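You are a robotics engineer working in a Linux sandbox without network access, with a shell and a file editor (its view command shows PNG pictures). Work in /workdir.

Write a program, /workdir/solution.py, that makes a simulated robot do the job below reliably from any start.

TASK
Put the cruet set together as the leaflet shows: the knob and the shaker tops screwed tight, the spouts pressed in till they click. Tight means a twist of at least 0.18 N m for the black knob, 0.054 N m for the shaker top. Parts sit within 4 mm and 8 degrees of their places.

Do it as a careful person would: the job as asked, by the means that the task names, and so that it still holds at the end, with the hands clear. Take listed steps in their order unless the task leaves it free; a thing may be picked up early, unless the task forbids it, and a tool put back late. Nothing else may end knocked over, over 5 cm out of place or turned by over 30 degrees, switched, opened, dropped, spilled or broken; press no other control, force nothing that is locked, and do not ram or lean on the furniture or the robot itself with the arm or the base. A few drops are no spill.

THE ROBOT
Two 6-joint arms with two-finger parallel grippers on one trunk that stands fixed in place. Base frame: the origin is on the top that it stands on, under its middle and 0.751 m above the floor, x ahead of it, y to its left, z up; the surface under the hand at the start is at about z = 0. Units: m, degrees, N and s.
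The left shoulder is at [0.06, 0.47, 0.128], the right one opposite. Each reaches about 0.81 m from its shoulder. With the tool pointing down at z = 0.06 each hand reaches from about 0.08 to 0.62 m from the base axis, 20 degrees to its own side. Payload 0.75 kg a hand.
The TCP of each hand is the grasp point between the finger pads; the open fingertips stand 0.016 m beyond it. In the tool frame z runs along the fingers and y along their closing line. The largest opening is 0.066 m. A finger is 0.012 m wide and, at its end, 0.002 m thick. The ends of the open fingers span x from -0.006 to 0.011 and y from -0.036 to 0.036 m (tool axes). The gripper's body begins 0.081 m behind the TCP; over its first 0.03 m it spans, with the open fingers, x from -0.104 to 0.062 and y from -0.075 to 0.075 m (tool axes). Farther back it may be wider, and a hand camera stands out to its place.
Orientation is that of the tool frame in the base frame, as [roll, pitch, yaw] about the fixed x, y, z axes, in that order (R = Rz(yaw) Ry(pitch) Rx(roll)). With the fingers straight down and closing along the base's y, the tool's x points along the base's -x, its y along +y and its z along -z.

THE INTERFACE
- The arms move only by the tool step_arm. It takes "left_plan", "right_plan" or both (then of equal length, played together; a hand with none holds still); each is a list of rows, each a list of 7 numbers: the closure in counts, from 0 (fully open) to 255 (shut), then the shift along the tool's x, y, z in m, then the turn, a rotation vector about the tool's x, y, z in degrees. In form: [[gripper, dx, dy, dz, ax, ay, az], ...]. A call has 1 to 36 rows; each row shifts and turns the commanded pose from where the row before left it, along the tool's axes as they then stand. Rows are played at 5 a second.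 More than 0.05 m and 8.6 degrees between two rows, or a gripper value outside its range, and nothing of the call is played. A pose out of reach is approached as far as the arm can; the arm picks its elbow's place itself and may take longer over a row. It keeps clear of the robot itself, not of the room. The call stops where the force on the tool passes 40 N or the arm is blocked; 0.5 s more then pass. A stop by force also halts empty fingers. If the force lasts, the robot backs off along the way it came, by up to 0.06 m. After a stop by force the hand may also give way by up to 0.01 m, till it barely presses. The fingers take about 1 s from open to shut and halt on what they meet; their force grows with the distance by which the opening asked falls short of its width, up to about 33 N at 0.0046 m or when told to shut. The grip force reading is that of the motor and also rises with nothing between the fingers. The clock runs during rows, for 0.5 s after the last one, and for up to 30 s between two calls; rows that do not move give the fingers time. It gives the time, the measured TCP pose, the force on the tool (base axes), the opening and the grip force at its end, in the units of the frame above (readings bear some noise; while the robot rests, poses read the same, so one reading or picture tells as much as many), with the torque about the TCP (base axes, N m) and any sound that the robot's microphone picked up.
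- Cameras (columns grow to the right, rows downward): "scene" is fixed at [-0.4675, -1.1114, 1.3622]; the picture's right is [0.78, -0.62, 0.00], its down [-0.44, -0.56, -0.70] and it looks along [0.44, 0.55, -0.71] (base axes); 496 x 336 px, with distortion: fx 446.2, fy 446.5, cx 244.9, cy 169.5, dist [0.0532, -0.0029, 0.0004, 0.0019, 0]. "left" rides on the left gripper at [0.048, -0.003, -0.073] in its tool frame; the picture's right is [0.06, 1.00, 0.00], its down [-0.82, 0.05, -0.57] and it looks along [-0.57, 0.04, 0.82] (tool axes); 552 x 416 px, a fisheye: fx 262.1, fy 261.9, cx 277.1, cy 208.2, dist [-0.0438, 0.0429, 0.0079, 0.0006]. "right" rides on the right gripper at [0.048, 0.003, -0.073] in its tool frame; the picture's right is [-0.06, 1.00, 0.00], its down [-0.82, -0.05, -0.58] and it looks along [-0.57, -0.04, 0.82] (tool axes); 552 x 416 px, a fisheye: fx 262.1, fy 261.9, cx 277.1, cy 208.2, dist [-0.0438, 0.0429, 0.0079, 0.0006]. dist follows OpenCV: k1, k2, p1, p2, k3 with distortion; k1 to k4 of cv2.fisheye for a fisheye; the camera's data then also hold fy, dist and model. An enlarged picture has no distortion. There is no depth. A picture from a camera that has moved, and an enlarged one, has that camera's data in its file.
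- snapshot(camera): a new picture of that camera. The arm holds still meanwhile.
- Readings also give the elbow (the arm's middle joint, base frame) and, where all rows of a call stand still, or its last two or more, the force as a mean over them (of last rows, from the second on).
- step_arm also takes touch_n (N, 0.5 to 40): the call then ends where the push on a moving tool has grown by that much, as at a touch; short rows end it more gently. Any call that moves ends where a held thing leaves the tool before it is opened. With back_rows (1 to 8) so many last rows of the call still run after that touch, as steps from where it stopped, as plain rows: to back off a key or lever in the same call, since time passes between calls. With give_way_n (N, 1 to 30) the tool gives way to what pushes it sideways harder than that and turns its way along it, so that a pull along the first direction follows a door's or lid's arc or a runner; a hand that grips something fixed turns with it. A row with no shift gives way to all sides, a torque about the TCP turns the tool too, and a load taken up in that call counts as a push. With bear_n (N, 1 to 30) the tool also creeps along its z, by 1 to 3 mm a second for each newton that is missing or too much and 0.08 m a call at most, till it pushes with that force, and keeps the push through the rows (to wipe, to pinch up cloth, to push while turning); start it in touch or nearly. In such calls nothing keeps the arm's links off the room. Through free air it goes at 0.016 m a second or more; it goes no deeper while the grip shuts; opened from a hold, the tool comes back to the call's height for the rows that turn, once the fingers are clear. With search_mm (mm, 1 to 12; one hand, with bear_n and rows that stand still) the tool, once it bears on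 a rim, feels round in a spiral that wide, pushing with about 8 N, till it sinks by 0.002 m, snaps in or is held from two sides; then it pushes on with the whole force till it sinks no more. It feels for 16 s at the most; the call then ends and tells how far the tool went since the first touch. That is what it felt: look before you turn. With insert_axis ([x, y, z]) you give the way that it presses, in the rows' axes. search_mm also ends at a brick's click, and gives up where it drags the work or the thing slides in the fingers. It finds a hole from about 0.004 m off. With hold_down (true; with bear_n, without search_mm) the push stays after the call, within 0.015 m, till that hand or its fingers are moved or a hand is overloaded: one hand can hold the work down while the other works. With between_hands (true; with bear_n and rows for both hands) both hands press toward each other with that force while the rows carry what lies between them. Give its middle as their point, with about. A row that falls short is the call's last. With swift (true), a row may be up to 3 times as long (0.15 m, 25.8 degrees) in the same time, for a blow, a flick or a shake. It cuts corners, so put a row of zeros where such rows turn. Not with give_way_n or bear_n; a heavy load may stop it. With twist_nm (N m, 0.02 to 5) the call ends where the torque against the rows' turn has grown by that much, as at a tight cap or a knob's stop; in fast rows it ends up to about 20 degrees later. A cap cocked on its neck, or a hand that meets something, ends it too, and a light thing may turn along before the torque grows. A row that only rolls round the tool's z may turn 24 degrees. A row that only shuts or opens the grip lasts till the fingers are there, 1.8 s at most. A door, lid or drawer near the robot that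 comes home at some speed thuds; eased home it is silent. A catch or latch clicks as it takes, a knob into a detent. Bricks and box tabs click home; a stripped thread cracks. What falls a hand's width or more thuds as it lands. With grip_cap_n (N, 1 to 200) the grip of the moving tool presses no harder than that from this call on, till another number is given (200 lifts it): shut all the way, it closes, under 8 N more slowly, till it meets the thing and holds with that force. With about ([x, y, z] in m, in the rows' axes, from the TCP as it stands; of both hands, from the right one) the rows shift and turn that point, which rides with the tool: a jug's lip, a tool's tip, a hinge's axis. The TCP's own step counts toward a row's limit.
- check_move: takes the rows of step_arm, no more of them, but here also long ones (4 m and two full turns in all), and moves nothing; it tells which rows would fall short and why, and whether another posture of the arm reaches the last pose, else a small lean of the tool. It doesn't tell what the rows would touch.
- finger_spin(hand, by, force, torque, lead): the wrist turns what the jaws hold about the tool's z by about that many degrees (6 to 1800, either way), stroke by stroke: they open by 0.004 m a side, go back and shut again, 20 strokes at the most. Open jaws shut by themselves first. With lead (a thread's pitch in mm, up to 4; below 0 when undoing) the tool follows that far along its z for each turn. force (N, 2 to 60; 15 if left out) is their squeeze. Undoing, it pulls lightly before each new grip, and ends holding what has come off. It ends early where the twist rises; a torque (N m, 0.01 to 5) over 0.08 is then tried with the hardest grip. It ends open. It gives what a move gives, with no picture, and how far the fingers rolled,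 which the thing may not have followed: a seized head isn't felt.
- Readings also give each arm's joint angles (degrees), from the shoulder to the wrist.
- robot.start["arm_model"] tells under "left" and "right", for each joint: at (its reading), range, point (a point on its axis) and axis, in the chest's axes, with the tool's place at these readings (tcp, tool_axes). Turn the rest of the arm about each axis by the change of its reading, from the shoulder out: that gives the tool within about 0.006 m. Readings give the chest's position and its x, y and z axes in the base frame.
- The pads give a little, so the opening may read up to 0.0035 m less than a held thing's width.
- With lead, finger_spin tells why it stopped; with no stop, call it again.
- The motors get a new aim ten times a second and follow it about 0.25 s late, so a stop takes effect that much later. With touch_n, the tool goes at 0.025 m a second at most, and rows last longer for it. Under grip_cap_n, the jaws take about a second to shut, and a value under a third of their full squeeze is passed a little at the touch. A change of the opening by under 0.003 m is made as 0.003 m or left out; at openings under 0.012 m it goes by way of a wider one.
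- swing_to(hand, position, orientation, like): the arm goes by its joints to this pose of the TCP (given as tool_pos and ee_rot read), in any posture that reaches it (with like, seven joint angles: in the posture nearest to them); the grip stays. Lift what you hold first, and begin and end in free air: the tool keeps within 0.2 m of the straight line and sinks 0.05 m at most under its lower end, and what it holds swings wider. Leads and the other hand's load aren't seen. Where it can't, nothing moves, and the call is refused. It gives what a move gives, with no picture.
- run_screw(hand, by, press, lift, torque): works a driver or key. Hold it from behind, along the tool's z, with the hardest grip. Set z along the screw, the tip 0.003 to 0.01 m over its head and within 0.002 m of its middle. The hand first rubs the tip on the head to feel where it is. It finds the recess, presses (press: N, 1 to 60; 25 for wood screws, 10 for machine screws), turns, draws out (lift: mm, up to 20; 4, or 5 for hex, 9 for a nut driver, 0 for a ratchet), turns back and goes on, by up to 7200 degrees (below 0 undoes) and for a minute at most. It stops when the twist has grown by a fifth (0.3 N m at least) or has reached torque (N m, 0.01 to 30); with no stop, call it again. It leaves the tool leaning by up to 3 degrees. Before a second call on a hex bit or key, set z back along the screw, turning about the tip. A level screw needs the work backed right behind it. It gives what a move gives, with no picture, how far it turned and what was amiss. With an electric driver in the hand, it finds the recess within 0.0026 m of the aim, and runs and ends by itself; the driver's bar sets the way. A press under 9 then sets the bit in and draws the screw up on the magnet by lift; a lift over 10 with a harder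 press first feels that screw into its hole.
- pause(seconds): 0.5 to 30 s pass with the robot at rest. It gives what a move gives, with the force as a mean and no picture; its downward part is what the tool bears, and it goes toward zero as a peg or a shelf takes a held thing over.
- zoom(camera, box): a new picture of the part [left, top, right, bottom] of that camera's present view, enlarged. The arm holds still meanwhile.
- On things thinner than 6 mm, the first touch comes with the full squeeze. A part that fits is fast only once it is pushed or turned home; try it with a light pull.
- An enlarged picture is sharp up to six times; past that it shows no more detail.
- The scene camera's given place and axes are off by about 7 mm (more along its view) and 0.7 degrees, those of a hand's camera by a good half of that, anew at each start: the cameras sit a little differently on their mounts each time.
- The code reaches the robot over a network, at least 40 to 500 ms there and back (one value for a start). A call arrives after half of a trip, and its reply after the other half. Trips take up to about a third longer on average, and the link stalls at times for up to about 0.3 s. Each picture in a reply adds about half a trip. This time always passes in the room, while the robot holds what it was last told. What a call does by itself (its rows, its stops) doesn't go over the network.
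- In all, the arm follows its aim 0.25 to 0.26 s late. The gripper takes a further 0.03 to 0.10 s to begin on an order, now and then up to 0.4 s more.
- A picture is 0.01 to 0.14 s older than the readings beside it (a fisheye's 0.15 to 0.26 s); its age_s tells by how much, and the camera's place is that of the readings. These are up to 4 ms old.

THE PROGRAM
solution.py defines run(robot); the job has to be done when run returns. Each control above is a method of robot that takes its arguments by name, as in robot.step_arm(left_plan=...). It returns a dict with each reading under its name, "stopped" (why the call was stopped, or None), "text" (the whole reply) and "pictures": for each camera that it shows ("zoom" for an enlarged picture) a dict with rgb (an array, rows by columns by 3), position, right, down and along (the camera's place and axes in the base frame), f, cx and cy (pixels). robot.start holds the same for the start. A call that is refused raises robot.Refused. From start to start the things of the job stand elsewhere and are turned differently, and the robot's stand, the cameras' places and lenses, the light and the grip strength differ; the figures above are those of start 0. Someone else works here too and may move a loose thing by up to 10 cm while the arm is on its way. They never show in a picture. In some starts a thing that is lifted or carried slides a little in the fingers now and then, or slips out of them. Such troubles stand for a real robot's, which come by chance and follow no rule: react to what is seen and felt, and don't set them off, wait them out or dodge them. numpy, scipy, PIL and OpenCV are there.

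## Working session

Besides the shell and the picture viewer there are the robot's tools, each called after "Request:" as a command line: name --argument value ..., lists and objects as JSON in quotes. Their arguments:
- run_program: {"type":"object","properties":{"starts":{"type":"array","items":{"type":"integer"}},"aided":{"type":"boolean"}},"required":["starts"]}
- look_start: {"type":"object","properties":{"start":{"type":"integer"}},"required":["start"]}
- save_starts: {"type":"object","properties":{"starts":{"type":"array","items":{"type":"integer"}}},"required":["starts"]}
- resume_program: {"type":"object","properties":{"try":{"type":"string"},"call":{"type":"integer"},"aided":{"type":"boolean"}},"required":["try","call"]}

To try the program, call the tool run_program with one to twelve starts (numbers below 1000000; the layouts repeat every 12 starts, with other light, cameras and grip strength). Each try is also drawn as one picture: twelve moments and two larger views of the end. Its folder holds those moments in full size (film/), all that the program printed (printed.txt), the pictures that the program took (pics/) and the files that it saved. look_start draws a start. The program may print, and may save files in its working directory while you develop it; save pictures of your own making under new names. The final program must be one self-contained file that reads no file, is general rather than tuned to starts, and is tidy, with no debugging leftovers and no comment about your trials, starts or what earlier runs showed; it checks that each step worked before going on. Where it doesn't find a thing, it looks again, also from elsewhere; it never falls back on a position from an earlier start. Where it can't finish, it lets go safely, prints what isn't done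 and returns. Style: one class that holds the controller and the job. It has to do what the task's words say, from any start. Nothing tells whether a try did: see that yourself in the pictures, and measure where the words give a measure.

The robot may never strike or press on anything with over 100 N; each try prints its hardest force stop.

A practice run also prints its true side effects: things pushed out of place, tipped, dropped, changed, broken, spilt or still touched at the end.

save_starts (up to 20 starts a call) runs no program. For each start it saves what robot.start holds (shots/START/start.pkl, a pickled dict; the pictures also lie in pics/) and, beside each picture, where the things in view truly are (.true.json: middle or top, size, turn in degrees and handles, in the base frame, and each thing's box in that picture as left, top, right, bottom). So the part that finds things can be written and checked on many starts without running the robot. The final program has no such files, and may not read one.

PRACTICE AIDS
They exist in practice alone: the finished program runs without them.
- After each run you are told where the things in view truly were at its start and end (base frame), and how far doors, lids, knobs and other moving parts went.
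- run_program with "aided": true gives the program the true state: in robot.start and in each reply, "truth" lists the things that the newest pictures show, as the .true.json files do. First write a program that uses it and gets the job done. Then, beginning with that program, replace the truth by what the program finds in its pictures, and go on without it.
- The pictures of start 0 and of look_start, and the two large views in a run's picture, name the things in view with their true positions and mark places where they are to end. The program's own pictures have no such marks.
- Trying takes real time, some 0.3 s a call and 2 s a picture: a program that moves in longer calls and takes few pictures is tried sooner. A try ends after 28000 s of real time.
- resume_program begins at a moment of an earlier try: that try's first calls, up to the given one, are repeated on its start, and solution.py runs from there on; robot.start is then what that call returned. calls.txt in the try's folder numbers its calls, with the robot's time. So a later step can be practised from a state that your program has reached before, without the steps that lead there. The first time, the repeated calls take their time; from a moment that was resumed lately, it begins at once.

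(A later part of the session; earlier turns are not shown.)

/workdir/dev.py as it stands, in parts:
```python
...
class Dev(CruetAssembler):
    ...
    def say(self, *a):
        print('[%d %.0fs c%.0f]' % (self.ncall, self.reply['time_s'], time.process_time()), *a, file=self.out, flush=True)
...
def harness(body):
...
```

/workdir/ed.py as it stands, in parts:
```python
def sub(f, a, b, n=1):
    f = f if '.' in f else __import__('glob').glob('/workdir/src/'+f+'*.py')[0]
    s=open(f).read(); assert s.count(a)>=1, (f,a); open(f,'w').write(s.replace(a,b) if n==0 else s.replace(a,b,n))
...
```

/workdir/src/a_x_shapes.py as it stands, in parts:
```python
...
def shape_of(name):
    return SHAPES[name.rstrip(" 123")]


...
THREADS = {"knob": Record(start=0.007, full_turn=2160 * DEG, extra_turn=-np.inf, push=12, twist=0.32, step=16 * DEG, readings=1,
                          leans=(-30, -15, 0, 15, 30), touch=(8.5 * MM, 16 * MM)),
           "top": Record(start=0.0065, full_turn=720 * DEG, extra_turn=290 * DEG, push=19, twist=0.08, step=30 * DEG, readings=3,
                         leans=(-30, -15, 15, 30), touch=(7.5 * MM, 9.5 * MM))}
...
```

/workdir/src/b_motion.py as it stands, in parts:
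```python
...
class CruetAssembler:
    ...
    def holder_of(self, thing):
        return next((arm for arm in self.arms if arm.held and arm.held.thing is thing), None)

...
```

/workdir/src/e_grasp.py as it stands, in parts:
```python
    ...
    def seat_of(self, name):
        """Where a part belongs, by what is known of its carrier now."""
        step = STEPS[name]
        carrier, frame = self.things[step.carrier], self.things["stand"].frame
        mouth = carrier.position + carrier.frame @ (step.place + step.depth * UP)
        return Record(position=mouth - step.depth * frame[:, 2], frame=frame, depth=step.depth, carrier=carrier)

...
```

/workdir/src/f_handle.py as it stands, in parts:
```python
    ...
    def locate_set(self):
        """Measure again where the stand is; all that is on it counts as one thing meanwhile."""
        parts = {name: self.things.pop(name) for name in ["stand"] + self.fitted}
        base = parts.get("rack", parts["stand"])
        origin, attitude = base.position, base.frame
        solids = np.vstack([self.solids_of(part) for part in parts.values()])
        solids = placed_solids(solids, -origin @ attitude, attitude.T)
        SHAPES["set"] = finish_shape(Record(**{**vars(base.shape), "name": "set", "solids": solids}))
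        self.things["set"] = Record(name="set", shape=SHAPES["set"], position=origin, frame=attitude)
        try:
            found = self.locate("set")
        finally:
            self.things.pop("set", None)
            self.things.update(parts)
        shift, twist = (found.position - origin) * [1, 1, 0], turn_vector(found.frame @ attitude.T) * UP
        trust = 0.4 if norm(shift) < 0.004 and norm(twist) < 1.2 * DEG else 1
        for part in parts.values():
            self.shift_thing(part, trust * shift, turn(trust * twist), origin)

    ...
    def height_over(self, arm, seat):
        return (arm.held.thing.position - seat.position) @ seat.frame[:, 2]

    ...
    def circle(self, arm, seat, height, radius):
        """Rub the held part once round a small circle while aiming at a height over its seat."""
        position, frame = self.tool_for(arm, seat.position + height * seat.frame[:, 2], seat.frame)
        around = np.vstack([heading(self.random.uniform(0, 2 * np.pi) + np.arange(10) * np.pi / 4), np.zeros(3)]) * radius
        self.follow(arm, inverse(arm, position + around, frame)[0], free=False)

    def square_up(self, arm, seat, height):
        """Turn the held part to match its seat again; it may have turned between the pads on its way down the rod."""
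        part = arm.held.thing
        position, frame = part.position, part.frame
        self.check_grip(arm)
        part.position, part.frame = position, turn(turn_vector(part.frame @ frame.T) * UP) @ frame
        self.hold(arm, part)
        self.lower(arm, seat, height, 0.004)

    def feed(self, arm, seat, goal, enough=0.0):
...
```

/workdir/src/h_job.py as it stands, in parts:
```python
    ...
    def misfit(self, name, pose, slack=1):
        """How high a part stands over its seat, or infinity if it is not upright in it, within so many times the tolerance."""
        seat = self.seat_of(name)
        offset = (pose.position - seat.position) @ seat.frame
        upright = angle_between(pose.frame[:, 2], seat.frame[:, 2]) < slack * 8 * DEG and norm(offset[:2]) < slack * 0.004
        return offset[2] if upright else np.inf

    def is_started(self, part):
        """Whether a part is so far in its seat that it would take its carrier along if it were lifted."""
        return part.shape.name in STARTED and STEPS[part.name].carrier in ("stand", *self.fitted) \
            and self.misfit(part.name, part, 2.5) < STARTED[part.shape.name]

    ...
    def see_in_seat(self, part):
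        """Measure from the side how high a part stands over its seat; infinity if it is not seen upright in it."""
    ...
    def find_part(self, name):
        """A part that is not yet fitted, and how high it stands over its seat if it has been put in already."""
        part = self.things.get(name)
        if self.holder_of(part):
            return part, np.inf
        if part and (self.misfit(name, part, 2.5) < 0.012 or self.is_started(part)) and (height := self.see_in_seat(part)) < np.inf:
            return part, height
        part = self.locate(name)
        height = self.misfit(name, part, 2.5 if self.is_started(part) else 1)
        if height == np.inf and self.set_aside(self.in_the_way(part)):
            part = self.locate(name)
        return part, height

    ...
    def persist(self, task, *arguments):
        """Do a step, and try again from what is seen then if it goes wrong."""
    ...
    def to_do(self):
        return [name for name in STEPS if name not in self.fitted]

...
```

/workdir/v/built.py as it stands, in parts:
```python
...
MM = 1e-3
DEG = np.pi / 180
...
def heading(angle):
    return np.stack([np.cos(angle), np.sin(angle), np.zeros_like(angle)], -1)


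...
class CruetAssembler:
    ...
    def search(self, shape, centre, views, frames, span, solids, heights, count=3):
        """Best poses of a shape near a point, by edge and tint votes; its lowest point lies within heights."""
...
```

View /workdir/v/t.jpg

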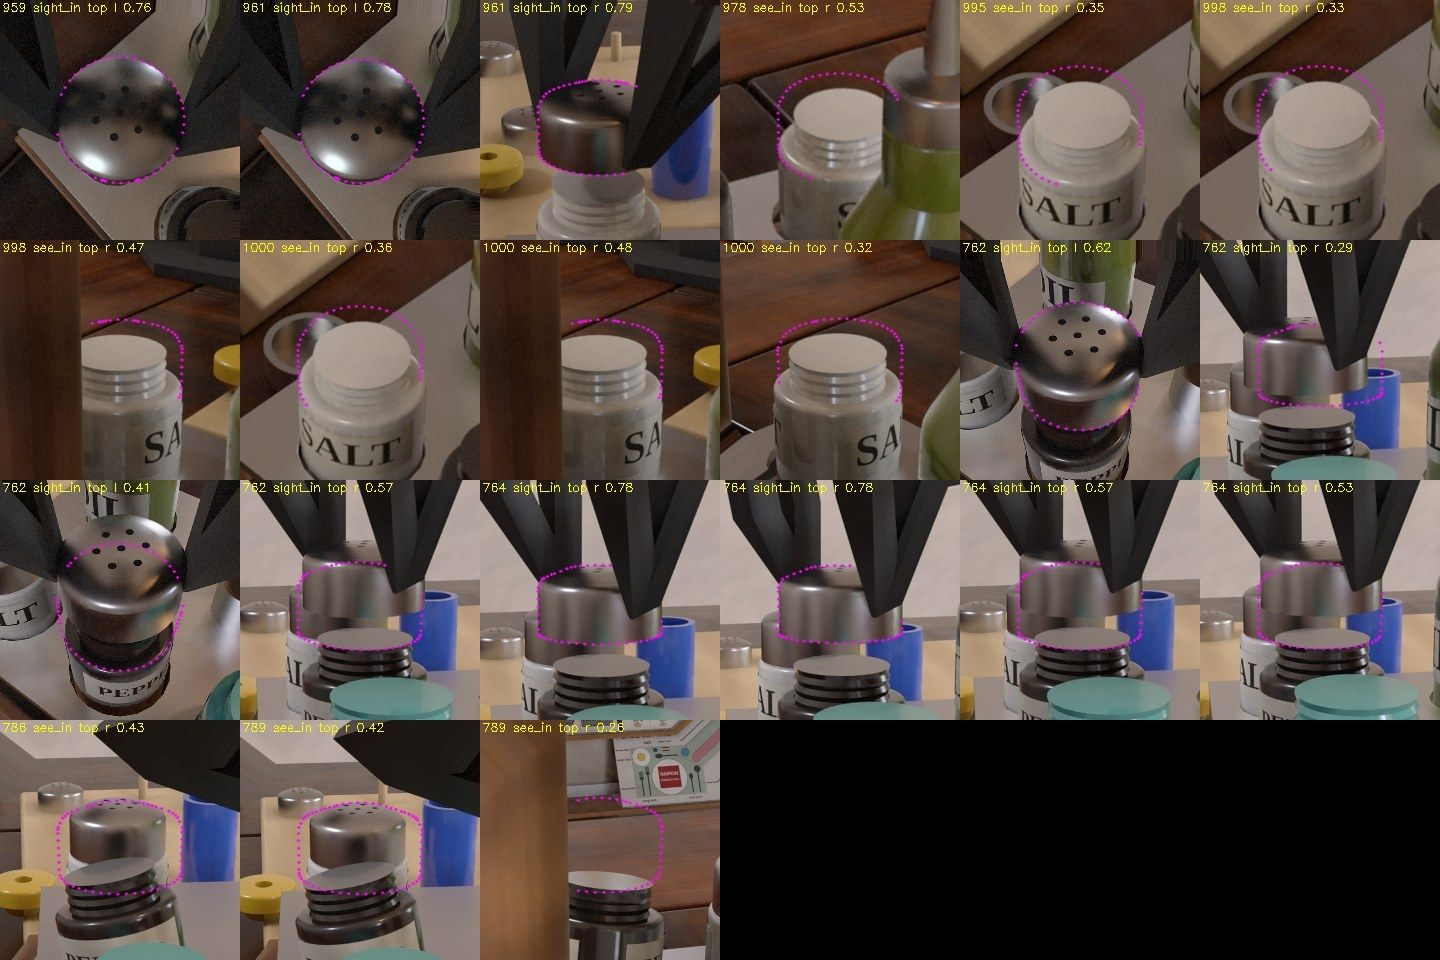

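```bash
cd /workdir && sed -n '/^SHAPES/,$p' src/a_x_shapes.py | grep -n -i -E 'top|caster|salt|THREADS|RUBS|SEATED|STARTED|HOVER|knob' | cut -c1-260; cat > t_top.py <<'E'
import re,glob,sys
for d in sorted(glob.glob('runs/05[0-9]_start*')+glob.glob('runs/06[0-9]_start*')):
    try: L=open(d+'/out.txt').read().split('\n')
    except: continue
    cur=None; out=[]
    for i,l in enumerate(L):
        if '=====' in l: cur=l.split('===== ')[1]
        if cur and cur.startswith('top') and 'circle 1.0 at 4.0' in l:
            m=re.search(r'short (\S+) off \[(.*?)\]',l); lo=re.search(r'lower to (\S+) short (\S+) off \[(.*?)\]',L[i-1])
            nxt=' '.join(L[i+1:i+6]); bad='SETBACK' in nxt
            off=[float(x) for x in m.group(2).split()]
            out.append('%.1f/%.1f%s'%(4+float(m.group(1)),(off[0]**2+off[1]**2)**.5,'*BAD' if bad else ''))
    if out: print(d[5:],*out)
E
python3 t_top.py
```

```text
26:    turned_shape("knob", "black", [(4, 4), (4, 0), (12, 0), (12, 10.3), (17, 14.3), (17, 29), (15.5, 32.5), (12, 34), (0, 34)],
33:    caster_shape("salt", "white"),
34:    caster_shape("pepper", "black"),
35:    caster_shape("sugar", "teal"),
36:    turned_shape("top", [("metal", 12, 19)], [(0, 12), (14, 12), (14, 0), (17, 0), (17, 12.6), (15.9, 14.8), (13.9, 15.7), (8.5, 17.8), (0, 18.4)],
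96:SMALL_THINGS = ("stem", "collar", "knob", "oil", "vinegar", "spout 1", "spout 2", "salt", "pepper", "sugar",
97:                "top 1", "top 2", "top 3", "pot", "liner", "lid", "dipper")
139:BOTTLE_BANDS, CASTER_BANDS = [(35, 73, 22), (94, 107, 12.2)], [(25, 56, 18)]
141:              "knob": [(14, 29, 17)], "oil": BOTTLE_BANDS, "vinegar": BOTTLE_BANDS, "spout": [(25, 44, 3.9), (12, 23, 12.5), (2, 12, 8.1)],
142:              "salt": CASTER_BANDS, "pepper": CASTER_BANDS, "sugar": CASTER_BANDS, "top": [(0, 13, 17)],
148:    ("knob", "stand", (0, 0, 171), 11), ("oil", "rack", (22, 70, 0), 32), ("vinegar", "rack", (22, -70, 0), 32),
149:    ("spout 1", "oil", (0, 0, 96), 12), ("spout 2", "vinegar", (0, 0, 96), 12), ("salt", "rack", (-50, 78, 0), 32),
150:    ("pepper", "rack", (-50, 26, 0), 32), ("sugar", "rack", (-50, -26, 0), 32), ("top 1", "salt", (0, 0, 58), 10),
151:    ("top 2", "pepper", (0, 0, 58), 10), ("top 3", "sugar", (0, 0, 58), 10), ("pot", "rack", (-50, -78, 0), 32),
153:HOVER = 0.007
195:THREADS = {"knob": Record(start=0.007, full_turn=2160 * DEG, extra_turn=-np.inf, push=12, twist=0.32, step=16 * DEG, readings=1,
197:           "top": Record(start=0.0065, full_turn=720 * DEG, extra_turn=290 * DEG, push=19, twist=0.08, step=30 * DEG, readings=3,
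201:RUBS = np.array([(1.0, 4.5), (1.6, 4.5), (2.2, 4.5), (2.8, 4.5), (3.4, 5.5), (1.8, 8), (4.0, 5.5), (2.6, 8)]) * MM
209:# and a part that has to be screwed or pressed home as started.
210:SEATED, SNAPPED = 0.003, 0.0013
211:STARTED = {"knob": 0.0095, "top": 0.0095, "spout": 0.0095, "liner": 0.039, "lid": 0.0045, "dipper": 0.02}
052_start40 6.8/0.2 7.1/1.1 7.0/0.5
052_start42 6.5/1.4 6.6/0.1 6.5/1.0
052_start43 6.7/1.7 6.9/0.4 6.9/0.3
052_start44 5.8/0.4 6.6/0.1 6.6/1.3
052_start45 6.5/0.9 7.1/2.3 7.0/0.3
053_start46 6.0/0.1 6.7/0.8 6.5/0.2
053_start47 6.6/0.7 7.3/1.9 6.7/0.3
053_start48 6.3/0.7 6.7/1.1 6.2/0.5
053_start49 6.0/0.5 6.5/0.9 7.4/0.9
053_start50 6.3/0.4 6.9/0.5 6.5/0.9
053_start51 6.6/1.2 7.0/0.7 6.7/0.3
055_start52 6.7/0.4 6.5/0.7 6.9/0.3
055_start53 6.7/0.8 6.6/1.3 6.6/0.4
055_start54 6.4/1.1 6.9/1.1 6.7/0.5
055_start55 6.5/0.5 6.9/1.1 6.8/0.6
055_start57 6.4/0.7 7.1/1.2 6.9/0.2
057_start72 6.6/0.1 6.5/0.5 6.7/0.8
057_start73 6.5/1.2 6.2/1.0 6.7/0.6
057_start74 6.6/0.6 6.7/1.9 7.0/0.2
057_start75 6.7/1.4 6.7/0.8 6.8/1.1
057_start76 6.3/0.8 6.7/0.4 6.7/0.7
057_start77 6.6/0.1 6.6/0.3 6.8/0.1
057_start78 7.6/1.4*BAD 6.4/0.6 6.2/0.8 6.7/0.7
057_start79 6.3/0.7 8.3/1.6*BAD 5.2/2.4 6.7/0.8
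057_start80 6.5/0.6 6.6/1.3 6.9/0.4
057_start81 6.7/0.4 6.9/0.4 6.5/0.4
057_start82 7.5/1.7 7.1/1.4 6.8/0.8
057_start83 6.2/0.7 6.3/2.3 6.5/0.8
```

```bash
cd /workdir && sed -n '/def follow/,/def joint_path/p' src/b_motion.py; grep -n "def " src/b_motion.py src/c_vision.py src/e_grasp.py src/c_calib.py| cut -c1-150
```

```text
    def follow(self, arm, path, free=True, push=0.0):
        """Move along true joint angles, pushing down with so many newtons; in free air the servo model learns."""
        start = arm.reading
        if not self.send(arm, self.rows_for(arm, path, push) + self.still_rows(arm, 1)):
            raise Setback("the %s arm was stopped: %s" % (arm.name, self.reply["stopped"]))
        if free:
            self.learn_lag(arm, abs(arm.reading - start)[:5].max())

    def straight_path(self, arm, position, frame, step, start=None):
        """Joint path along a straight line of the TCP."""
        origin, attitude = start or self.pose(arm)
        twist = turn_vector(frame @ attitude.T)
        count = int(max(norm(position - origin) / step, norm(twist) / (5 * DEG))) + 1
        share = np.arange(1, count + 1)[:, None] / count
        path, slack = inverse(arm, origin + share * (position - origin), turn(share * twist) @ attitude)
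        if slack.min() < -6 * DEG or path[:, 2].min() < 14 * DEG:
            raise Setback("the %s arm cannot move straight there" % arm.name)
        return path

    def move_straight(self, arm, position, frame=None, step=0.012, free=True):
        path = self.straight_path(arm, position, self.pose(arm)[1] if frame is None else frame, step)
        if self.gap_to_other(arm, path) < 0.01:
            self.make_way(arm.other)
        self.follow(arm, path, free)

    def set_opening(self, arm, width, **options):
        arm.closure = int(round(255 * np.clip(1 - width / FULL_OPENING, 0, 1)))
        return self.send(arm, self.still_rows(arm, 2), **options)

    # ------------------------------------------------------------------ obstacles and paths

    @staticmethod
    def solids_of(thing):
        return placed_solids(thing.shape.solids, thing.position, thing.frame)

    def scenery(self, without=()):
        """Solids of everything that stands in the room."""
        things = [self.solids_of(thing) for name, thing in self.things.items() if name not in without]
        return np.vstack([ROBOT_SOLIDS, self.fixtures] + things)

    def arm_solids(self, arm, q=None):
        position, frame, _, points = arm_frames(arm, self.joints(arm) if q is None else q)
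        return np.vstack([placed_solids(HAND_SOLIDS, position, frame),
                          rod_between(points[1], points[2], 0.05), rod_between(points[2], points[3], 0.04)])

    def obstacles(self, arm):
        return np.vstack([self.scenery([arm.held.thing.name] if arm.held else ()), self.unseen, self.arm_solids(arm.other)])

    @staticmethod
    def load_balls(held):
        balls = held.thing.shape.balls.copy()
        balls[:, :3] = held.position + balls[:, :3] @ held.frame.T
        return balls

    def moving_balls(self, arm):
        balls = hand_balls(arm.opening)
        return np.vstack([balls, self.load_balls(arm.held)]) if arm.held else balls

    @staticmethod
    def clearance(arm, q, balls, solids, limit=0.03):
        """Least distance from the hand's balls and the forearm to the solids, and from the arm to itself."""
        position, frame, _, points = arm_frames(arm, q)
        centres = position[..., None, :] + balls[:, :3] @ np.swapaxes(frame, -1, -2)
        gaps = np.full(centres.shape[:-1], float(limit))
        for group in (balls[:, 3] <= 0.016, balls[:, 3] > 0.016):
            if group.any():
                radii = balls[group, 3]
                gaps[..., group] = distance_to(solids, centres[..., group, :], limit + radii.max()) - radii
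        elbow, wrist = points[..., 2:3, :], points[..., 3:4, :]
        forearm = wrist + np.linspace(0.15, 1, 6)[:, None] * (elbow - wrist)
        forearm_gap = distance_to(solids, forearm, limit + 0.035) - 0.035
        bulky = (balls[:, 2] > -0.13) & (balls[:, 3] > 0.012)
        offset, back = centres[..., bulky, :] - wrist, unit(elbow - wrist)
        own_gap = norm(offset - np.maximum(dot(offset, back), 0)[..., None] * back) - balls[bulky, 3] - 0.02
        gaps = [gaps, forearm_gap, 3 * own_gap, dot(wrist - arm.shoulder, heading(q[..., :1])) - 0.05]
        if norm(position - arm.shoulder).min() < 0.33:
            position, frame = forward(arm.nominal, q - arm.errors[:6])
            own = balls[:len(BODY_BALLS) + 2 * len(FINGER_BALLS)]
            centres = position[..., None, :] + own[:, :3] @ np.swapaxes(frame, -1, -2)
            gaps.append(solid_distance(BASE_GUARD[arm.name], centres) - own[:, 3] - arm.guard)
        return np.minimum(np.concatenate(gaps, -1).min(-1), limit)

    @staticmethod
    def paced(arm, postures, steps):
        """Postures for rows along a dense path: no longer than the steps there, and easing in and out."""
        positions, frames = forward(arm, postures)
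        turned = norm(turn_vector(np.swapaxes(frames[:-1], 1, 2) @ frames[1:]))
        effort = np.maximum.reduce([norm(np.diff(positions, axis=0)), turned * 0.25,
                                    abs(np.diff(postures, axis=0)).max(1) * 0.2])
        way = np.r_[0, np.cumsum(effort / steps + 1e-9)]
        speeds = np.r_[0.5, np.ones(int(way[-1])), 0.6, 0.25]
        marks = np.cumsum(speeds) / speeds.sum() * way[-1]
        return np.stack([np.interp(marks, way, column) for column in postures.T], 1)

    def joint_path(self, arm, corners, step):
src/b_motion.py:10:    def __init__(self, robot):
src/b_motion.py:32:    def call(self, name, **arguments):
src/b_motion.py:44:    def reconcile(arm, angles, position, frame, weights):
src/b_motion.py:52:    def take_readings(self, arm):
src/b_motion.py:62:    def hold(self, arm, thing):
src/b_motion.py:68:    def joints(arm):
src/b_motion.py:71:    def pose(self, arm):
src/b_motion.py:74:    def holder_of(self, thing):
src/b_motion.py:77:    def whim(self):
src/b_motion.py:84:    def servo_lag(arm, q):
src/b_motion.py:94:    def command_for(self, arm, reading):
src/b_motion.py:98:    def learn_lag(self, arm, travelled):
src/b_motion.py:109:    def lose_anchor(self, arm):
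src/b_motion.py:115:    def anchor(self, arm):
src/b_motion.py:130:    def rows_for(self, arm, path, push):
src/b_motion.py:150:    def send(self, arm, rows, **options):
src/b_motion.py:162:    def still_rows(arm, count):
src/b_motion.py:165:    def follow(self, arm, path, free=True, push=0.0):
src/b_motion.py:173:    def straight_path(self, arm, position, frame, step, start=None):
src/b_motion.py:184:    def move_straight(self, arm, position, frame=None, step=0.012, free=True):
src/b_motion.py:190:    def set_opening(self, arm, width, **options):
src/b_motion.py:197:    def solids_of(thing):
src/b_motion.py:200:    def scenery(self, without=()):
src/b_motion.py:205:    def arm_solids(self, arm, q=None):
src/b_motion.py:210:    def obstacles(self, arm):
src/b_motion.py:214:    def load_balls(held):
src/b_motion.py:219:    def moving_balls(self, arm):
src/b_motion.py:224:    def clearance(arm, q, balls, solids, limit=0.03):
src/b_motion.py:248:    def paced(arm, postures, steps):
src/b_motion.py:259:    def joint_path(self, arm, corners, step):
src/b_motion.py:265:    def shifted(arm, q, shift):
src/b_motion.py:274:    def level_routes(self, arm, start, goal, plain):
src/b_motion.py:289:    def route_choices(self, arm, start, goal, plain):
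src/b_motion.py:304:    def find_route(self, arm, goal, margin, plain=True):
src/b_motion.py:321:    def drive(self, arm, corners, step):
src/b_motion.py:330:    def rest_posture(arm):
src/b_motion.py:334:    def gap_to_other(self, arm, path):
src/b_motion.py:337:    def make_way(self, arm):
src/b_motion.py:346:    def try_travel(self, arm, goal, margin=0.025, step=0.033):
src/b_motion.py:362:    def travel(self, arm, goal, margin=0.025, step=0.033):
src/b_motion.py:366:    def at_rest(self, arm):
src/b_motion.py:369:    def rest(self, arm, margin=0.025):
src/b_motion.py:373:    def withdraw(self, arm):
src/b_motion.py:382:    def picture_frame(picture):
src/b_motion.py:386:    def make_view(self, arm, picture):
src/b_motion.py:398:    def snapshot(self, arm):
src/b_motion.py:401:    def preview(self, arm, q):
src/b_motion.py:408:    def zoom(self, arm, centre, radius):
src/b_motion.py:419:    def go_and_see(self, arm, points, worth, solids, nearest=0.13):
src/c_vision.py:5:    def pixel_size(view, point):
src/c_vision.py:11:    def tones(rgb):
src/c_vision.py:17:    def tint_match(view, tones, tint):
src/c_vision.py:19:        def likeness(name):
src/c_vision.py:27:    def sample(image, pixels):
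src/c_vision.py:32:    def view_balls(view):
src/c_vision.py:45:    def unblocked(self, view, points, solids):
src/c_vision.py:61:    def patch(self, view, centre, radius, step):
src/c_vision.py:71:    def edge_directions(tones):
src/c_vision.py:79:    def search(self, shape, centre, views, frames, span, solids, heights, count=3):
src/c_vision.py:97:            def windows(image, points):
src/c_vision.py:135:    def find_edges(self, view, image, points, tangents, window, grain):
src/c_vision.py:153:    def seen_outline(self, thing, view, solids):
src/c_vision.py:161:    def edge_votes(self, thing, view, solids, span):
src/c_vision.py:179:    def slide(self, thing, views, solids, span, prior):
src/c_vision.py:197:    def refine(self, thing, views, solids, window, prior=LOOSE, span=0.0):
src/e_grasp.py:4:    def seat_of(self, name):
src/e_grasp.py:11:    def ease(self, arm, positions, frames, openings, shifts, solids, spare):
src/e_grasp.py:26:    def work_solids(self, name):
src/e_grasp.py:32:    def ease_at(self, arm, thing, goal, rise, grasps, yaws, play, spare=1.5 * MM):
src/e_grasp.py:43:    def liking(shape, grasp):
src/e_grasp.py:53:    def carries_level(arm, thing, goal, rise, positions, frames):
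src/e_grasp.py:61:    def rank_grasps(self, arm, thing, goal=None, rise=0.0, room=AMPLE):
src/e_grasp.py:81:    def present_grasp(arm):
src/e_grasp.py:85:    def plan_handover(self, thing, first, seconds):
src/e_grasp.py:111:    def plan_release(self, arm, goal, rise):
src/c_calib.py:4:    def set_errors(arm, errors):
src/c_calib.py:9:    def camera_pose(arm, reading):
src/c_calib.py:14:    def pose_sensitivity(self, views):
src/c_calib.py:26:    def correct_errors(self, step):
src/c_calib.py:31:    def features(view):
src/c_calib.py:42:    def match_views(self, views):
src/c_calib.py:62:    def fit_epipolar(self, views, rays, owner, pairs, prior):
src/c_calib.py:82:    def calibrate(self, views):
src/c_calib.py:92:        def total(index, values, length):
```

```bash
cd /workdir && cat ed.py && cat dev.py && cat xf.py mk.sh && grep -n "ATTEMPTS" src/*.py && sed -i 's/circle 1.0 at 4.0/circle 1.0 at 4.5/; s/startswith(.top.)/startswith("knob")/; s/(4+float/(4.5+float/' t_top.py && python3 t_top.py | awk '{printf "%s ", $2}'; sed -i 's/circle 1.0 at 4.5/circle 1.0 at 4.0/; s/startswith(.knob.)/startswith("top")/; s/(4.5+float/(4+float/' t_top.py
```

```text
def sub(f, a, b, n=1):
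    f = f if '.' in f else __import__('glob').glob('/workdir/src/'+f+'*.py')[0]
    s=open(f).read(); assert s.count(a)>=1, (f,a); open(f,'w').write(s.replace(a,b) if n==0 else s.replace(a,b,n))
def between(f, a, b, new):
    f = f if '.' in f else __import__('glob').glob('/workdir/src/'+f+'*.py')[0]
    s=open(f).read(); i=s.index(a); j=s.index(b,i+1) if b else len(s); open(f,'w').write(s[:i]+new+s[j:])


# ---- development harness (not part of the final program)
import re, os, sys, pickle, json, time, traceback, copy
np.set_printoptions(precision=1, suppress=True, linewidth=190)
cv2.setNumThreads(1)
NAMES={'cruet stand':'stand','holed rack':'rack','wooden stem':'stem','white collar':'collar','oil bottle':'oil','vinegar bottle':'vinegar','salt caster':'salt','pepper caster':'pepper','sugar caster':'sugar','mustard pot':'pot','blue liner':'liner','mustard lid':'lid','mustard dipper':'dipper','black knob':'knob','pouring spout':'spout','shaker top':'top'}
def short_text(r): return ' '.join(l for l in r['text'].split('\n') if not re.match(r'(left|right)_|time_s|chest|truth', l))[:300]
class Dev(CruetAssembler):
    def __init__(self, robot):
        self.ncall = 0; self.truth = {}; self.trace = []; self.page = 0; self.out = open('out.txt', 'w'); self.events = []; self.t0 = robot.start['time_s']
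        self.note_truth(robot.start); self.resumed = os.path.exists('/workdir/resume.txt') and robot.start['time_s'] > 1
        if self.resumed:
            self.__dict__.update(pickle.load(open(open('/workdir/resume.txt').read().strip(), 'rb'))); self.robot = robot; self.page = 0
            self.__dict__.pop('views', None); self.__dict__.setdefault('setbacks', 0); self.__dict__.setdefault('unseen', UNSEEN[:0])
            if isinstance(self.fixtures, list): self.fixtures = np.vstack(self.fixtures + [SURROUNDS])
            self.fitted = [n for n in self.fitted if n != 'stand']
            for t in self.things.values(): t.shape = SHAPES[t.shape.name]
            for a in self.arms:
                if a.held: a.held.__dict__.setdefault('engaged', False)
        else:
            super().__init__(robot)
    def note_truth(self, reply):
        seen = {}
        for t in reply.get('truth') or []: seen.setdefault(NAMES.get(t['name'], t['name']), []).append(t)
        for n, L in seen.items():
            old = [u for u in self.truth.get(n, []) if n in ('top', 'spout') and all(norm(np.array(u['centre']) - t['centre']) > .02 for t in L)]
            self.truth[n] = (L + old)[:{'top': 3, 'spout': 2}.get(n, 1) + 2 * (n in ('top', 'spout'))]
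    def true_off(self, thing):
        L = self.truth.get(thing.shape.name)
        if not L: return ''
        t = min(L, key=lambda t: norm(middle_of(thing) - t['centre'])); return 'TRUE %s tilt %s' % ((t['centre'] - middle_of(thing)) / MM, t.get('tilt'))
    def true_seat(self, name):
        if 'stand' not in self.truth or shape_of(name).name not in self.truth: return ''
        s = self.truth['stand'][0]; F = turn_about(2, (s['yaw'] + 90) * DEG); p = np.array(s['centre']) - F @ SHAPES['stand'].middle; n = name
        while n != 'stand': p = p + F @ STEPS[n].place; n = STEPS[n].carrier
        p = p + F @ shape_of(name).middle; t = min(self.truth[shape_of(name).name], key=lambda t: norm(p - t['centre']))
        return '%s %s t%s' % (name, np.round((t['centre'] - p) / MM).astype(int).tolist(), t.get('tilt'))
    def say(self, *a):
        print('[%d %.0fs c%.0f]' % (self.ncall, self.reply['time_s'], time.process_time()), *a, file=self.out, flush=True)
    def call(self, name, **k):
        self.ncall += 1
        if self.reply['time_s'] - self.t0 > globals().get('CAP', 4500): self.say('TIME CAP'); raise KeyboardInterrupt
        r = super().call(name, **k); self.note_truth(r)
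        if r.get('heard'): self.say('SOUND', r['heard'])
        if r.get('stopped') or 'out of reach' in r['text']:
            self.say('STOP', name, sys._getframe(3).f_code.co_name, sys._getframe(4).f_code.co_name, r.get('stopped'), '|', short_text(r), *[self.pose(a)[0] / MM for a in self.arms])
        return r
    def make_view(self, arm, picture):
        v = super().make_view(arm, picture)
        rec = {**vars(v), 'rgb': None, 'arm': arm.name, 'postures': [(a.name, r, o) for a, r, o in v.postures], 'key': (tuple(np.round(picture['position'], 4)), round(picture['cx'], 1)), 'call': self.ncall, 'truth': copy.deepcopy(self.truth)}
        v.call = self.ncall; pickle.dump(rec, open('views.pkl', 'ab')); return v
    def checkpoint(self, tag):
        state = {k: v for k, v in self.__dict__.items() if k not in ('robot', 'out', 'resumed', 'trace', 'events', 't0')}
        state['reply'] = {k: v for k, v in self.reply.items() if k != 'pictures'}
        pickle.dump(state, open('ck_%04d_%s.pkl' % (self.ncall, tag.replace(' ', '')), 'wb')); self.flush_trace()
    def picture(self, view, fit, solids, shift=0, size=240):
        sh = fit.shape; c = middle_of(fit); rad = sh.reach * 1.3 + .008
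        if view.dist is None:
            rays = bearings(view, np.array([[276., 276], [276, 0], [0, 276], [276, 552], [552, 276]])) @ view.frame.T; r2 = np.tan(angle_between(rays[1:], rays[0]).mean()) * norm(c - view.centre)
            if r2 < rad: c = view.centre + rays[0] * norm(c - view.centre); rad = r2
        ax = frame_along(c - view.centre); m = np.linspace(-rad, rad, size); P = c - m[None, :, None] * ax[:, 0] - m[:, None, None] * ax[:, 1]
        im = (255 * (self.sample(view.rgb, project(view, P))[:, :, ::-1] / 255.) ** .7).astype(np.uint8).copy()
        p = self.seen_outline(fit, view, solids)[0] + shift
        l = (p - view.centre) @ ax; uv = -l[:, :2] / l[:, 2:] * norm(c - view.centre) / rad * (size - 1) / 2 + (size - 1) / 2
        for q in uv: cv2.circle(im, tuple(np.round(q * 16).astype(int).tolist()), 14, (255, 0, 255), -1, cv2.LINE_AA, 4)
        return im
    def show(self, fit, views, solids, tag, last=9):
        for v, (sft, _), t in list(zip(views, fit.shifts, fit.tally))[-last:]:
            im = self.picture(v, fit, solids, sft)
            cv2.putText(im, '%d %s %s %s %.2f' % (self.ncall, tag, fit.shape.name, v.arm.name[0], t[0] / (t[1] + 1e-9)), (2, 11), 0, .4, (0, 255, 255), 1)
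            os.makedirs('tr', exist_ok=True); cv2.imwrite('tr/%04d_%04d_%s.jpg' % (self.ncall, self.page, tag), im, [1, 88]); self.page += 1
    def flush_trace(self): pass
    def refine(self, thing, views, solids, *a, **k):
        fit = super().refine(thing, views, solids, *a, **k); who = sys._getframe(1).f_code.co_name
        if who == 'look_again': who = sys._getframe(2).f_code.co_name
        if who in ('fit_near', '<listcomp>'): self.last_fit = (views, solids)
        elif who in ('slid_fits', 'fit_in_seat'): pass
        elif who not in ('<genexpr>', 'find_boards', 'forget_moved'):
            self.show(fit, views, solids, who[:8], 2 if who == 'sight_in' else 9)
            self.say('  ', who, thing.shape.name, 'sup %.2f n %.0f' % (fit.support, fit.tally[:, 1].sum()), 'd', (middle_of(fit) - middle_of(thing)) / MM, 'rot', turn_vector(fit.frame @ thing.frame.T) / DEG, 'sh', norm(np.array([u[0] for u in fit.shifts])) / MM, 'sd', np.sqrt(np.diag(fit.spread))[:3] / MM)
        return fit
    def fit_in_seat(self, part, seat, views):
        fit = super().fit_in_seat(part, seat, views); self.__dict__.pop('last_fit', None); self.show(fit, views, self.scenery([part.name]), 'see_in')
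        self.say('   see_in_seat', part.shape.name, 'sup %.2f n %.0f' % (fit.support, fit.tally[:, 1].sum()), 'd', (fit.position - seat.position) / MM); return fit
    def fit_near(self, shape, centre, *a, **k):
        fit = super().fit_near(shape, centre, *a, **k); who = sys._getframe(1).f_code.co_name
        if fit is not None:
            views, solids = self.__dict__.pop('last_fit')
            if who != 'candidates':
                self.show(fit, views, solids, who[:8])
                self.say('  ', who, shape.name, 'merit %.2f lead %.2f sup %.2f' % (fit.merit, getattr(fit, 'lead', 0), fit.support), 'd', (middle_of(fit) - centre) / MM, 'tilt %.0f' % (angle_between(fit.frame[:, 2], UP) / DEG), self.true_off(fit))
        elif who != 'candidates': self.say('  ', who, shape.name, 'NO VIEWS')
        return fit
    def take_stock(self, names, *a):
        known = set(self.things); super().take_stock(names, *a)
        self.say('STOCK missing', self.missing(names), ', '.join('%s %.0f' % (n, 100 * t.merit) for n, t in self.things.items() if n not in known))
        for n, t in self.things.items():
            if n not in known and self.truth.get(t.shape.name) and min(norm(middle_of(t) - u['centre']) for u in self.truth[t.shape.name]) > .02 and t.shape.name != 'top': self.say('WRONG', n, middle_of(t) / MM, self.true_off(t))
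    def calibrate(self, views):
        marks = super().calibrate(views); self.say('errors', *[a.errors[:6] / DEG for a in self.arms], len(marks))
        if os.path.exists('/workdir/keep_views'): pickle.dump({**{k: v for k, v in self.__dict__.items() if k not in ('robot', 'out', 'reply')}, 'views': views, 'marks': marks}, open('survey.pkl', 'wb'))
        return marks
    def search_for(self, names, arms):
        if self.missing(names): self.say('SEARCH', names)
        super().search_for(names, arms)
    def survey(self):
        if not self.resumed: super().survey(); self.checkpoint('survey')
    def place_stand(self):
        if not self.fitted: self.say('===== stand'); super().place_stand(); self.checkpoint('stand')
    def fit_part(self, name):
        self.say('=====', name, self.setbacks); super().fit_part(name); self.say('DONE', name, self.true_seat(name)); self.checkpoint(name)
        if name == globals().get('LAST'): raise KeyboardInterrupt
    def persist(self, task, *a):
        def guarded(*a):
            try: return task(*a)
            except Setback: raise
            except Exception as e: self.say('CRASH', traceback.format_exc()[-700:]); raise Setback('crash') from None
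        return super().persist(guarded, *a)
    def report(self, setback):
        self.say('SETBACK', setback, '@', '>'.join(f.name for f in traceback.extract_tb(setback.__traceback__)[3:])); self.checkpoint('setback'); super().report(setback)
    def pick(self, thing, g):
        self.say('pick', thing.name, g.arm.name, 'lean', g.lean, 'h %.0f touch %.0f merit %.2f' % (g.height / MM, g.touch / MM, g.merit), 'at', thing.position / MM, 'z', (thing.frame @ g.frame)[:, 2] * 10)
        super().pick(thing, g); self.say('  width %.1f force %.1f' % (g.arm.opening / MM, self.reply[g.arm.name + '_finger_force']))
    def lower(self, arm, seat, height, step):
        r = super().lower(arm, seat, height, step); t = arm.held.thing
        self.say('  lower to %.1f short %.1f' % (height / MM, r / MM), 'off', (t.position - seat.position)[:2] / MM, 'F', self.reply[arm.name + '_ft_force']); return r
    def circle(self, arm, seat, height, radius):
        super().circle(arm, seat, height, radius); t = arm.held.thing; r = self.height_over(arm, seat) - height
        self.say('  circle %.1f at %.1f short %.1f' % (radius / MM, height / MM, r / MM), 'off', (t.position - seat.position)[:2] / MM, 'F', self.reply[arm.name + '_ft_force']); return r
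    def steer(self, arm, position, frame, *a, **k):
        n = self.ncall; super().steer(arm, position, frame, *a, **k); self.say('  steer', self.ncall - n, (self.pose(arm)[0] - position) / MM)
    def swing(self, stroke, angle, push=0.0, wobble=0.0):
        r = super().swing(stroke, angle, push, wobble); t = stroke.arm.held and stroke.arm.held.thing
        if t and t.shape.name not in THREADS:
            if push and t.name == 'liner': self.say('  push %d angle %.0f h %.1f' % (push, angle / DEG, (t.position - self.seat_of(t.name).position)[2] / MM), 'F', self.reply[stroke.arm.name + '_ft_force'])
            return r
        if push: self.events.append(int(round(r * 100))); self.fz = self.reply[stroke.arm.name + '_ft_force'][2]
        elif stroke.arm.held: self.say('  stroke %.0f' % (angle / DEG), self.events, 'off', (stroke.arm.held.thing.position - stroke.axis) / MM, 'Fz', getattr(self, 'fz', 0)); self.events = []
        return r
    def plan_strokes(self, part):
        g = super().plan_strokes(part); self.say('  strokes', g.arm.name, 'lean', g.lean, 'h %.0f touch %.0f stroke %.0f' % (g.height / MM, g.touch / MM, g.stroke / DEG)); return g
    def plan_handover(self, thing, first, seconds):
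        p = super().plan_handover(thing, first, seconds)
        self.say('  handover', first.arm.name, first.lean, 'h %.0f' % (first.height / MM), '->', p and (p.grasp.lean, round(p.grasp.height / MM), forward(first.arm, p.posture)[0] / MM)); return p
    def see_in_seat(self, name):
        r = super().see_in_seat(name); self.say('  seen height %.1f' % (r / MM)); return r
    def press_in(self, part, seat):
        z = part.position[2]; n = self.ncall; r = super().press_in(part, seat); self.say('  pressed', r, 'sank %.1f' % ((z - part.position[2]) / MM), 'to %.1f' % ((part.position - seat.position)[2] / MM), self.ncall - n); return r
    def check_grip(self, arm):
        t = arm.held.thing; p, f = middle_of(t), t.frame; super().check_grip(arm)
        if norm(middle_of(t) - p) > .003 or norm(turn_vector(t.frame @ f.T)) > 3 * DEG: self.say('  SLID', t.name, (middle_of(t) - p) / MM, turn_vector(t.frame @ f.T) / DEG, self.true_off(t))
    def park(self, arm):
        self.say('PARK', arm.held.thing.name); super().park(arm)
    def film(self, arm, centre, radius, tag=''):
        v = self.zoom(arm, centre, radius); cv2.imwrite('film_%04d_%s.jpg' % (self.ncall, tag), v.rgb[:, :, ::-1]); return v
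def harness(body):
    def run(robot):
        d = Dev(robot)
        try: body(d)
        except KeyboardInterrupt: pass
        except Exception: d.say('CRASH', traceback.format_exc()[-900:])
        d.say('END fitted', len(d.fitted), '; '.join(s for s in map(d.true_seat, d.fitted) if re.search(r'[3-9]\d*[],]|\d\d|t[4-9]', s[s.find('['):]))); d.checkpoint('end')
    return run
run = harness(Dev.assemble)
#!/bin/bash
# mk.sh [experiment.py] [checkpoint]
cd /workdir; cat src/[a-y]*.py dev.py $1 > solution.py
if [ -n "$2" ]; then realpath $2 > resume.txt; else rm -f resume.txt; fi
python3 -m py_compile solution.py
src/a_x_shapes.py:336:ATTEMPTS = 6
src/h_job.py:173:        for attempt in range(ATTEMPTS):
6.3/0.2 7.2/0.1*BAD 7.2/0.6 6.8/0.4 7.0/0.5 7.0/0.4 6.8/0.4 7.2/0.2 6.9/0.2 7.2/0.0 7.1/0.0 7.1/0.3 6.9/0.6 7.1/0.1 7.4/0.3 7.1/0.2 7.0/0.7 7.0/0.3 7.1/0.9 7.2/0.4 8.7/0.6 7.0/1.4 6.9/0.1 7.3/0.6 6.8/0.2 7.2/0.2 7.3/0.3 6.9/0.4 6.8/0.3 
```

```bash
cd /workdir && python3 - <<'E'
from ed import *
sub('g_s', '''        part = arm.held.thing
        self.circle(arm, seat, THREADS[part.shape.name].start - 2.5 * MM, MM)
''', '''        part = arm.held.thing
        start = THREADS[part.shape.name].start
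        for radius in SETTLING:
            self.circle(arm, seat, start - 2.5 * MM, radius)
            if self.height_over(arm, seat) < start + 0.6 * MM:
                break
''')
sub('a_x', 'RUBS = np.array(', 'RUBS = np.array(')
sub('f_h', '''        parts = {name: self.things.pop(name) for name in ["stand"] + self.fitted}
''', '''        riders = [name for name in self.to_do()[:1] if self.is_put_in(self.things.get(name))]
        parts = {name: self.things.pop(name) for name in ["stand"] + self.fitted + riders}
''')
sub('h_j', '''    def fit_in_seat(''', '''    def is_put_in(self, part):
        """Whether a part was last known to stand in its seat, home or not."""
        return part and not self.holder_of(part) and (self.misfit(part.name, part, 2.5) < 0.012 or self.is_started(part))

    def fit_in_seat(''')
sub('h_j', '''        if part and (self.misfit(name, part, 2.5) < 0.012 or self.is_started(part)) and (height := self.see_in_seat(part)) < np.inf:
            return part, height
''', '''        if not part and self.setbacks:
            seat = self.seat_of(name)
            part = Record(name=name, shape=shape_of(name), position=seat.position, frame=seat.frame)
        if self.is_put_in(part) and (height := self.see_in_seat(part)) < np.inf:
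            self.things[name] = part
            return part, height
''')
E
sed -n 318,340p src/a_x_shapes.py; sed -n 1,10p src/e_grasp.py; grep -n 'base = parts' src/f_handle.py
```

```text
    return balls


# A thread: how high the part sits before it takes, its turn from there to the seat, how much further it is turned because
# its carrier turns along, the push and the twist (with a margin for the wrist's friction) for tightening, the turn between
# readings of the twist, over how many of them it is averaged, the tool's leans, and the length of pad that may touch.
THREADS = {"knob": Record(start=0.007, full_turn=2160 * DEG, extra_turn=-np.inf, push=12, twist=0.32, step=16 * DEG, readings=1,
                          leans=(-30, -15, 0, 15, 30), touch=(8.5 * MM, 16 * MM)),
           "top": Record(start=0.0065, full_turn=720 * DEG, extra_turn=290 * DEG, push=19, twist=0.08, step=30 * DEG, readings=3,
                         leans=(-30, -15, 15, 30), touch=(7.5 * MM, 9.5 * MM))}
CLOCKWISE = -np.arange(72) * 5 * DEG
# Radius of each circle with which a caught part is rubbed in, and how much deeper the hand aims meanwhile.
RUBS = np.array([(1.0, 4.5), (1.6, 4.5), (2.2, 4.5), (2.8, 4.5), (3.4, 5.5), (1.8, 8), (4.0, 5.5), (2.6, 8)]) * MM
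LIGHT_PUSH = 3
STANDOFF = 0.03
GRIP_FORCE, HARD_GRIP = 22, 200
# Where the stand is put for the work: both hands reach all of it there.
WORK_PLACE = np.array([0.265, 0.005, 0.0])
ATTEMPTS = 6
# Heights over its seat up to which a part counts as home, a spout as snapped in though no click was heard,
# and a part that has to be screwed or pressed home as started.
SEATED, SNAPPED = 0.003, 0.0013
STARTED = {"knob": 0.0095, "top": 0.0095, "spout": 0.0095, "liner": 0.039, "lid": 0.0045, "dipper": 0.02}

    # ------------------------------------------------------------------ planning grasps

    def seat_of(self, name):
        """Where a part belongs, by what is known of its carrier now."""
        step = STEPS[name]
        carrier, frame = self.things[step.carrier], self.things["stand"].frame
        mouth = carrier.position + carrier.frame @ (step.place + step.depth * UP)
        return Record(position=mouth - step.depth * frame[:, 2], frame=frame, depth=step.depth, carrier=carrier)

74:        base = parts.get("rack", parts["stand"])
```

```bash
cd /workdir && python3 - <<'E'
from ed import *
sub('a_x', 'LIGHT_PUSH = 3\n', '''# Radii of the circles with which a part is settled on its thread.
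SETTLING = np.array([1.0, 1.8, 2.6, 3.4, 1.0]) * MM
LIGHT_PUSH = 3
''')
sub('f_h', 'if self.is_put_in(self.things.get(name))]', 'if self.fitted and self.is_put_in(self.things.get(name))]')
E
cat > xt.py <<'E'
def body(d):
    orig = d.sight_in; ways = iter([0, 120, 240, 60, 180, 300] * 3)
    def off(arm, seat):
        orig(arm, seat); a = next(ways); seat.position = seat.position + 2.6 * MM * heading(a * DEG); d.say('INJECT', a)
    d.sight_in = off; ck = d.checkpoint; d.checkpoint = lambda tag: None
    for n in ('top 1', 'top 2', 'top 3'): d.persist(d.fit_part, n)
CAP = 1500
run = harness(body)
E
./mk.sh xt.py runs/057_start78/ck_0936_sugar.pkl
```

```text
(no output)
```

Request:
resume_program --try "057_start78" --call 936 --aided true

```text
start 78: the program ran to its end; ended at 3065 s after 396 calls; force stops 0; side effects: none; picture: runs/058_start78/film.png
truly, at the start (base frame, m): cruet stand middle [0.309, 0.0, 0.091], turned -90.0 degrees; holed rack middle [0.376, 0.29, 0.036], turned -90.0 degrees; wooden stem middle [0.274, 0.39, 0.058], turned -90.0 degrees; white collar middle [0.258, 0.282, 0.015], turned -91.0 degrees; oil bottle middle [0.434, -0.208, 0.064], turned 3.0 degrees; vinegar bottle middle [0.437, -0.372, 0.064], turned -140.0 degrees; salt caster middle [0.287, -0.2, 0.044], turned -105.0 degrees; pepper caster middle [0.345, -0.254, 0.044], turned 169.0 degrees; sugar caster middle [0.303, -0.339, 0.044], turned -94.0 degrees; mustard pot middle [0.399, -0.271, 0.033], turned -94.0 degrees; blue liner middle [0.274, 0.19, 0.037], turned -90.0 degrees; mustard lid middle [0.185, 0.204, 0.018], turned -39.0 degrees; mustard dipper middle [0.214, -0.327, 0.05], turned -94.0 degrees; black knob middle [0.173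, 0.121, 0.017], turned -8.0 degrees; pouring spout middle [0.136, -0.262, 0.012], turned 11.0 degrees; pouring spout middle [0.249, -0.324, 0.022], turned 76.0 degrees
truly, at the end (base frame, m): cruet stand middle [0.248, -0.021, 0.091], turned -95.0 degrees; holed rack middle [0.248, -0.02, 0.04], turned -95.0 degrees; wooden stem middle [0.26, -0.022, 0.113], turned -74.0 degrees; white collar middle [0.26, -0.022, 0.166], turned 127.0 degrees; oil bottle middle [0.287, 0.047, 0.068], turned 18.0 degrees; vinegar bottle middle [0.277, -0.092, 0.068], turned -97.0 degrees; salt caster middle [0.217, 0.061, 0.048], turned 167.0 degrees; pepper caster middle [0.211, 0.01, 0.048], turned 134.0 degrees; sugar caster middle [0.207, -0.044, 0.048], turned 34.0 degrees; mustard pot middle [0.399, -0.271, 0.033], turned -94.0 degrees; blue liner middle [0.274, 0.19, 0.037], turned -90.0 degrees; mustard lid middle [0.185, 0.204, 0.018], turned -39.0 degrees; mustard dipper middle [0.214, -0.327, 0.05], turned -94.0 degrees; black knob middle [0.26, -0.022, 0.188], turned -33.0 degrees; pouring spout middle [0.287, 0.047, 0.134], turned 54.0 degrees; pouring spout middle [0.277, -0.092, 0.134], turned -31.0 degrees
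The top 1 is tight at 0.22 N m.
Setback: no free way for the left arm
The top 2 is tight at 0.09 N m.
The top 3 is tight at 0.10 N m.
```

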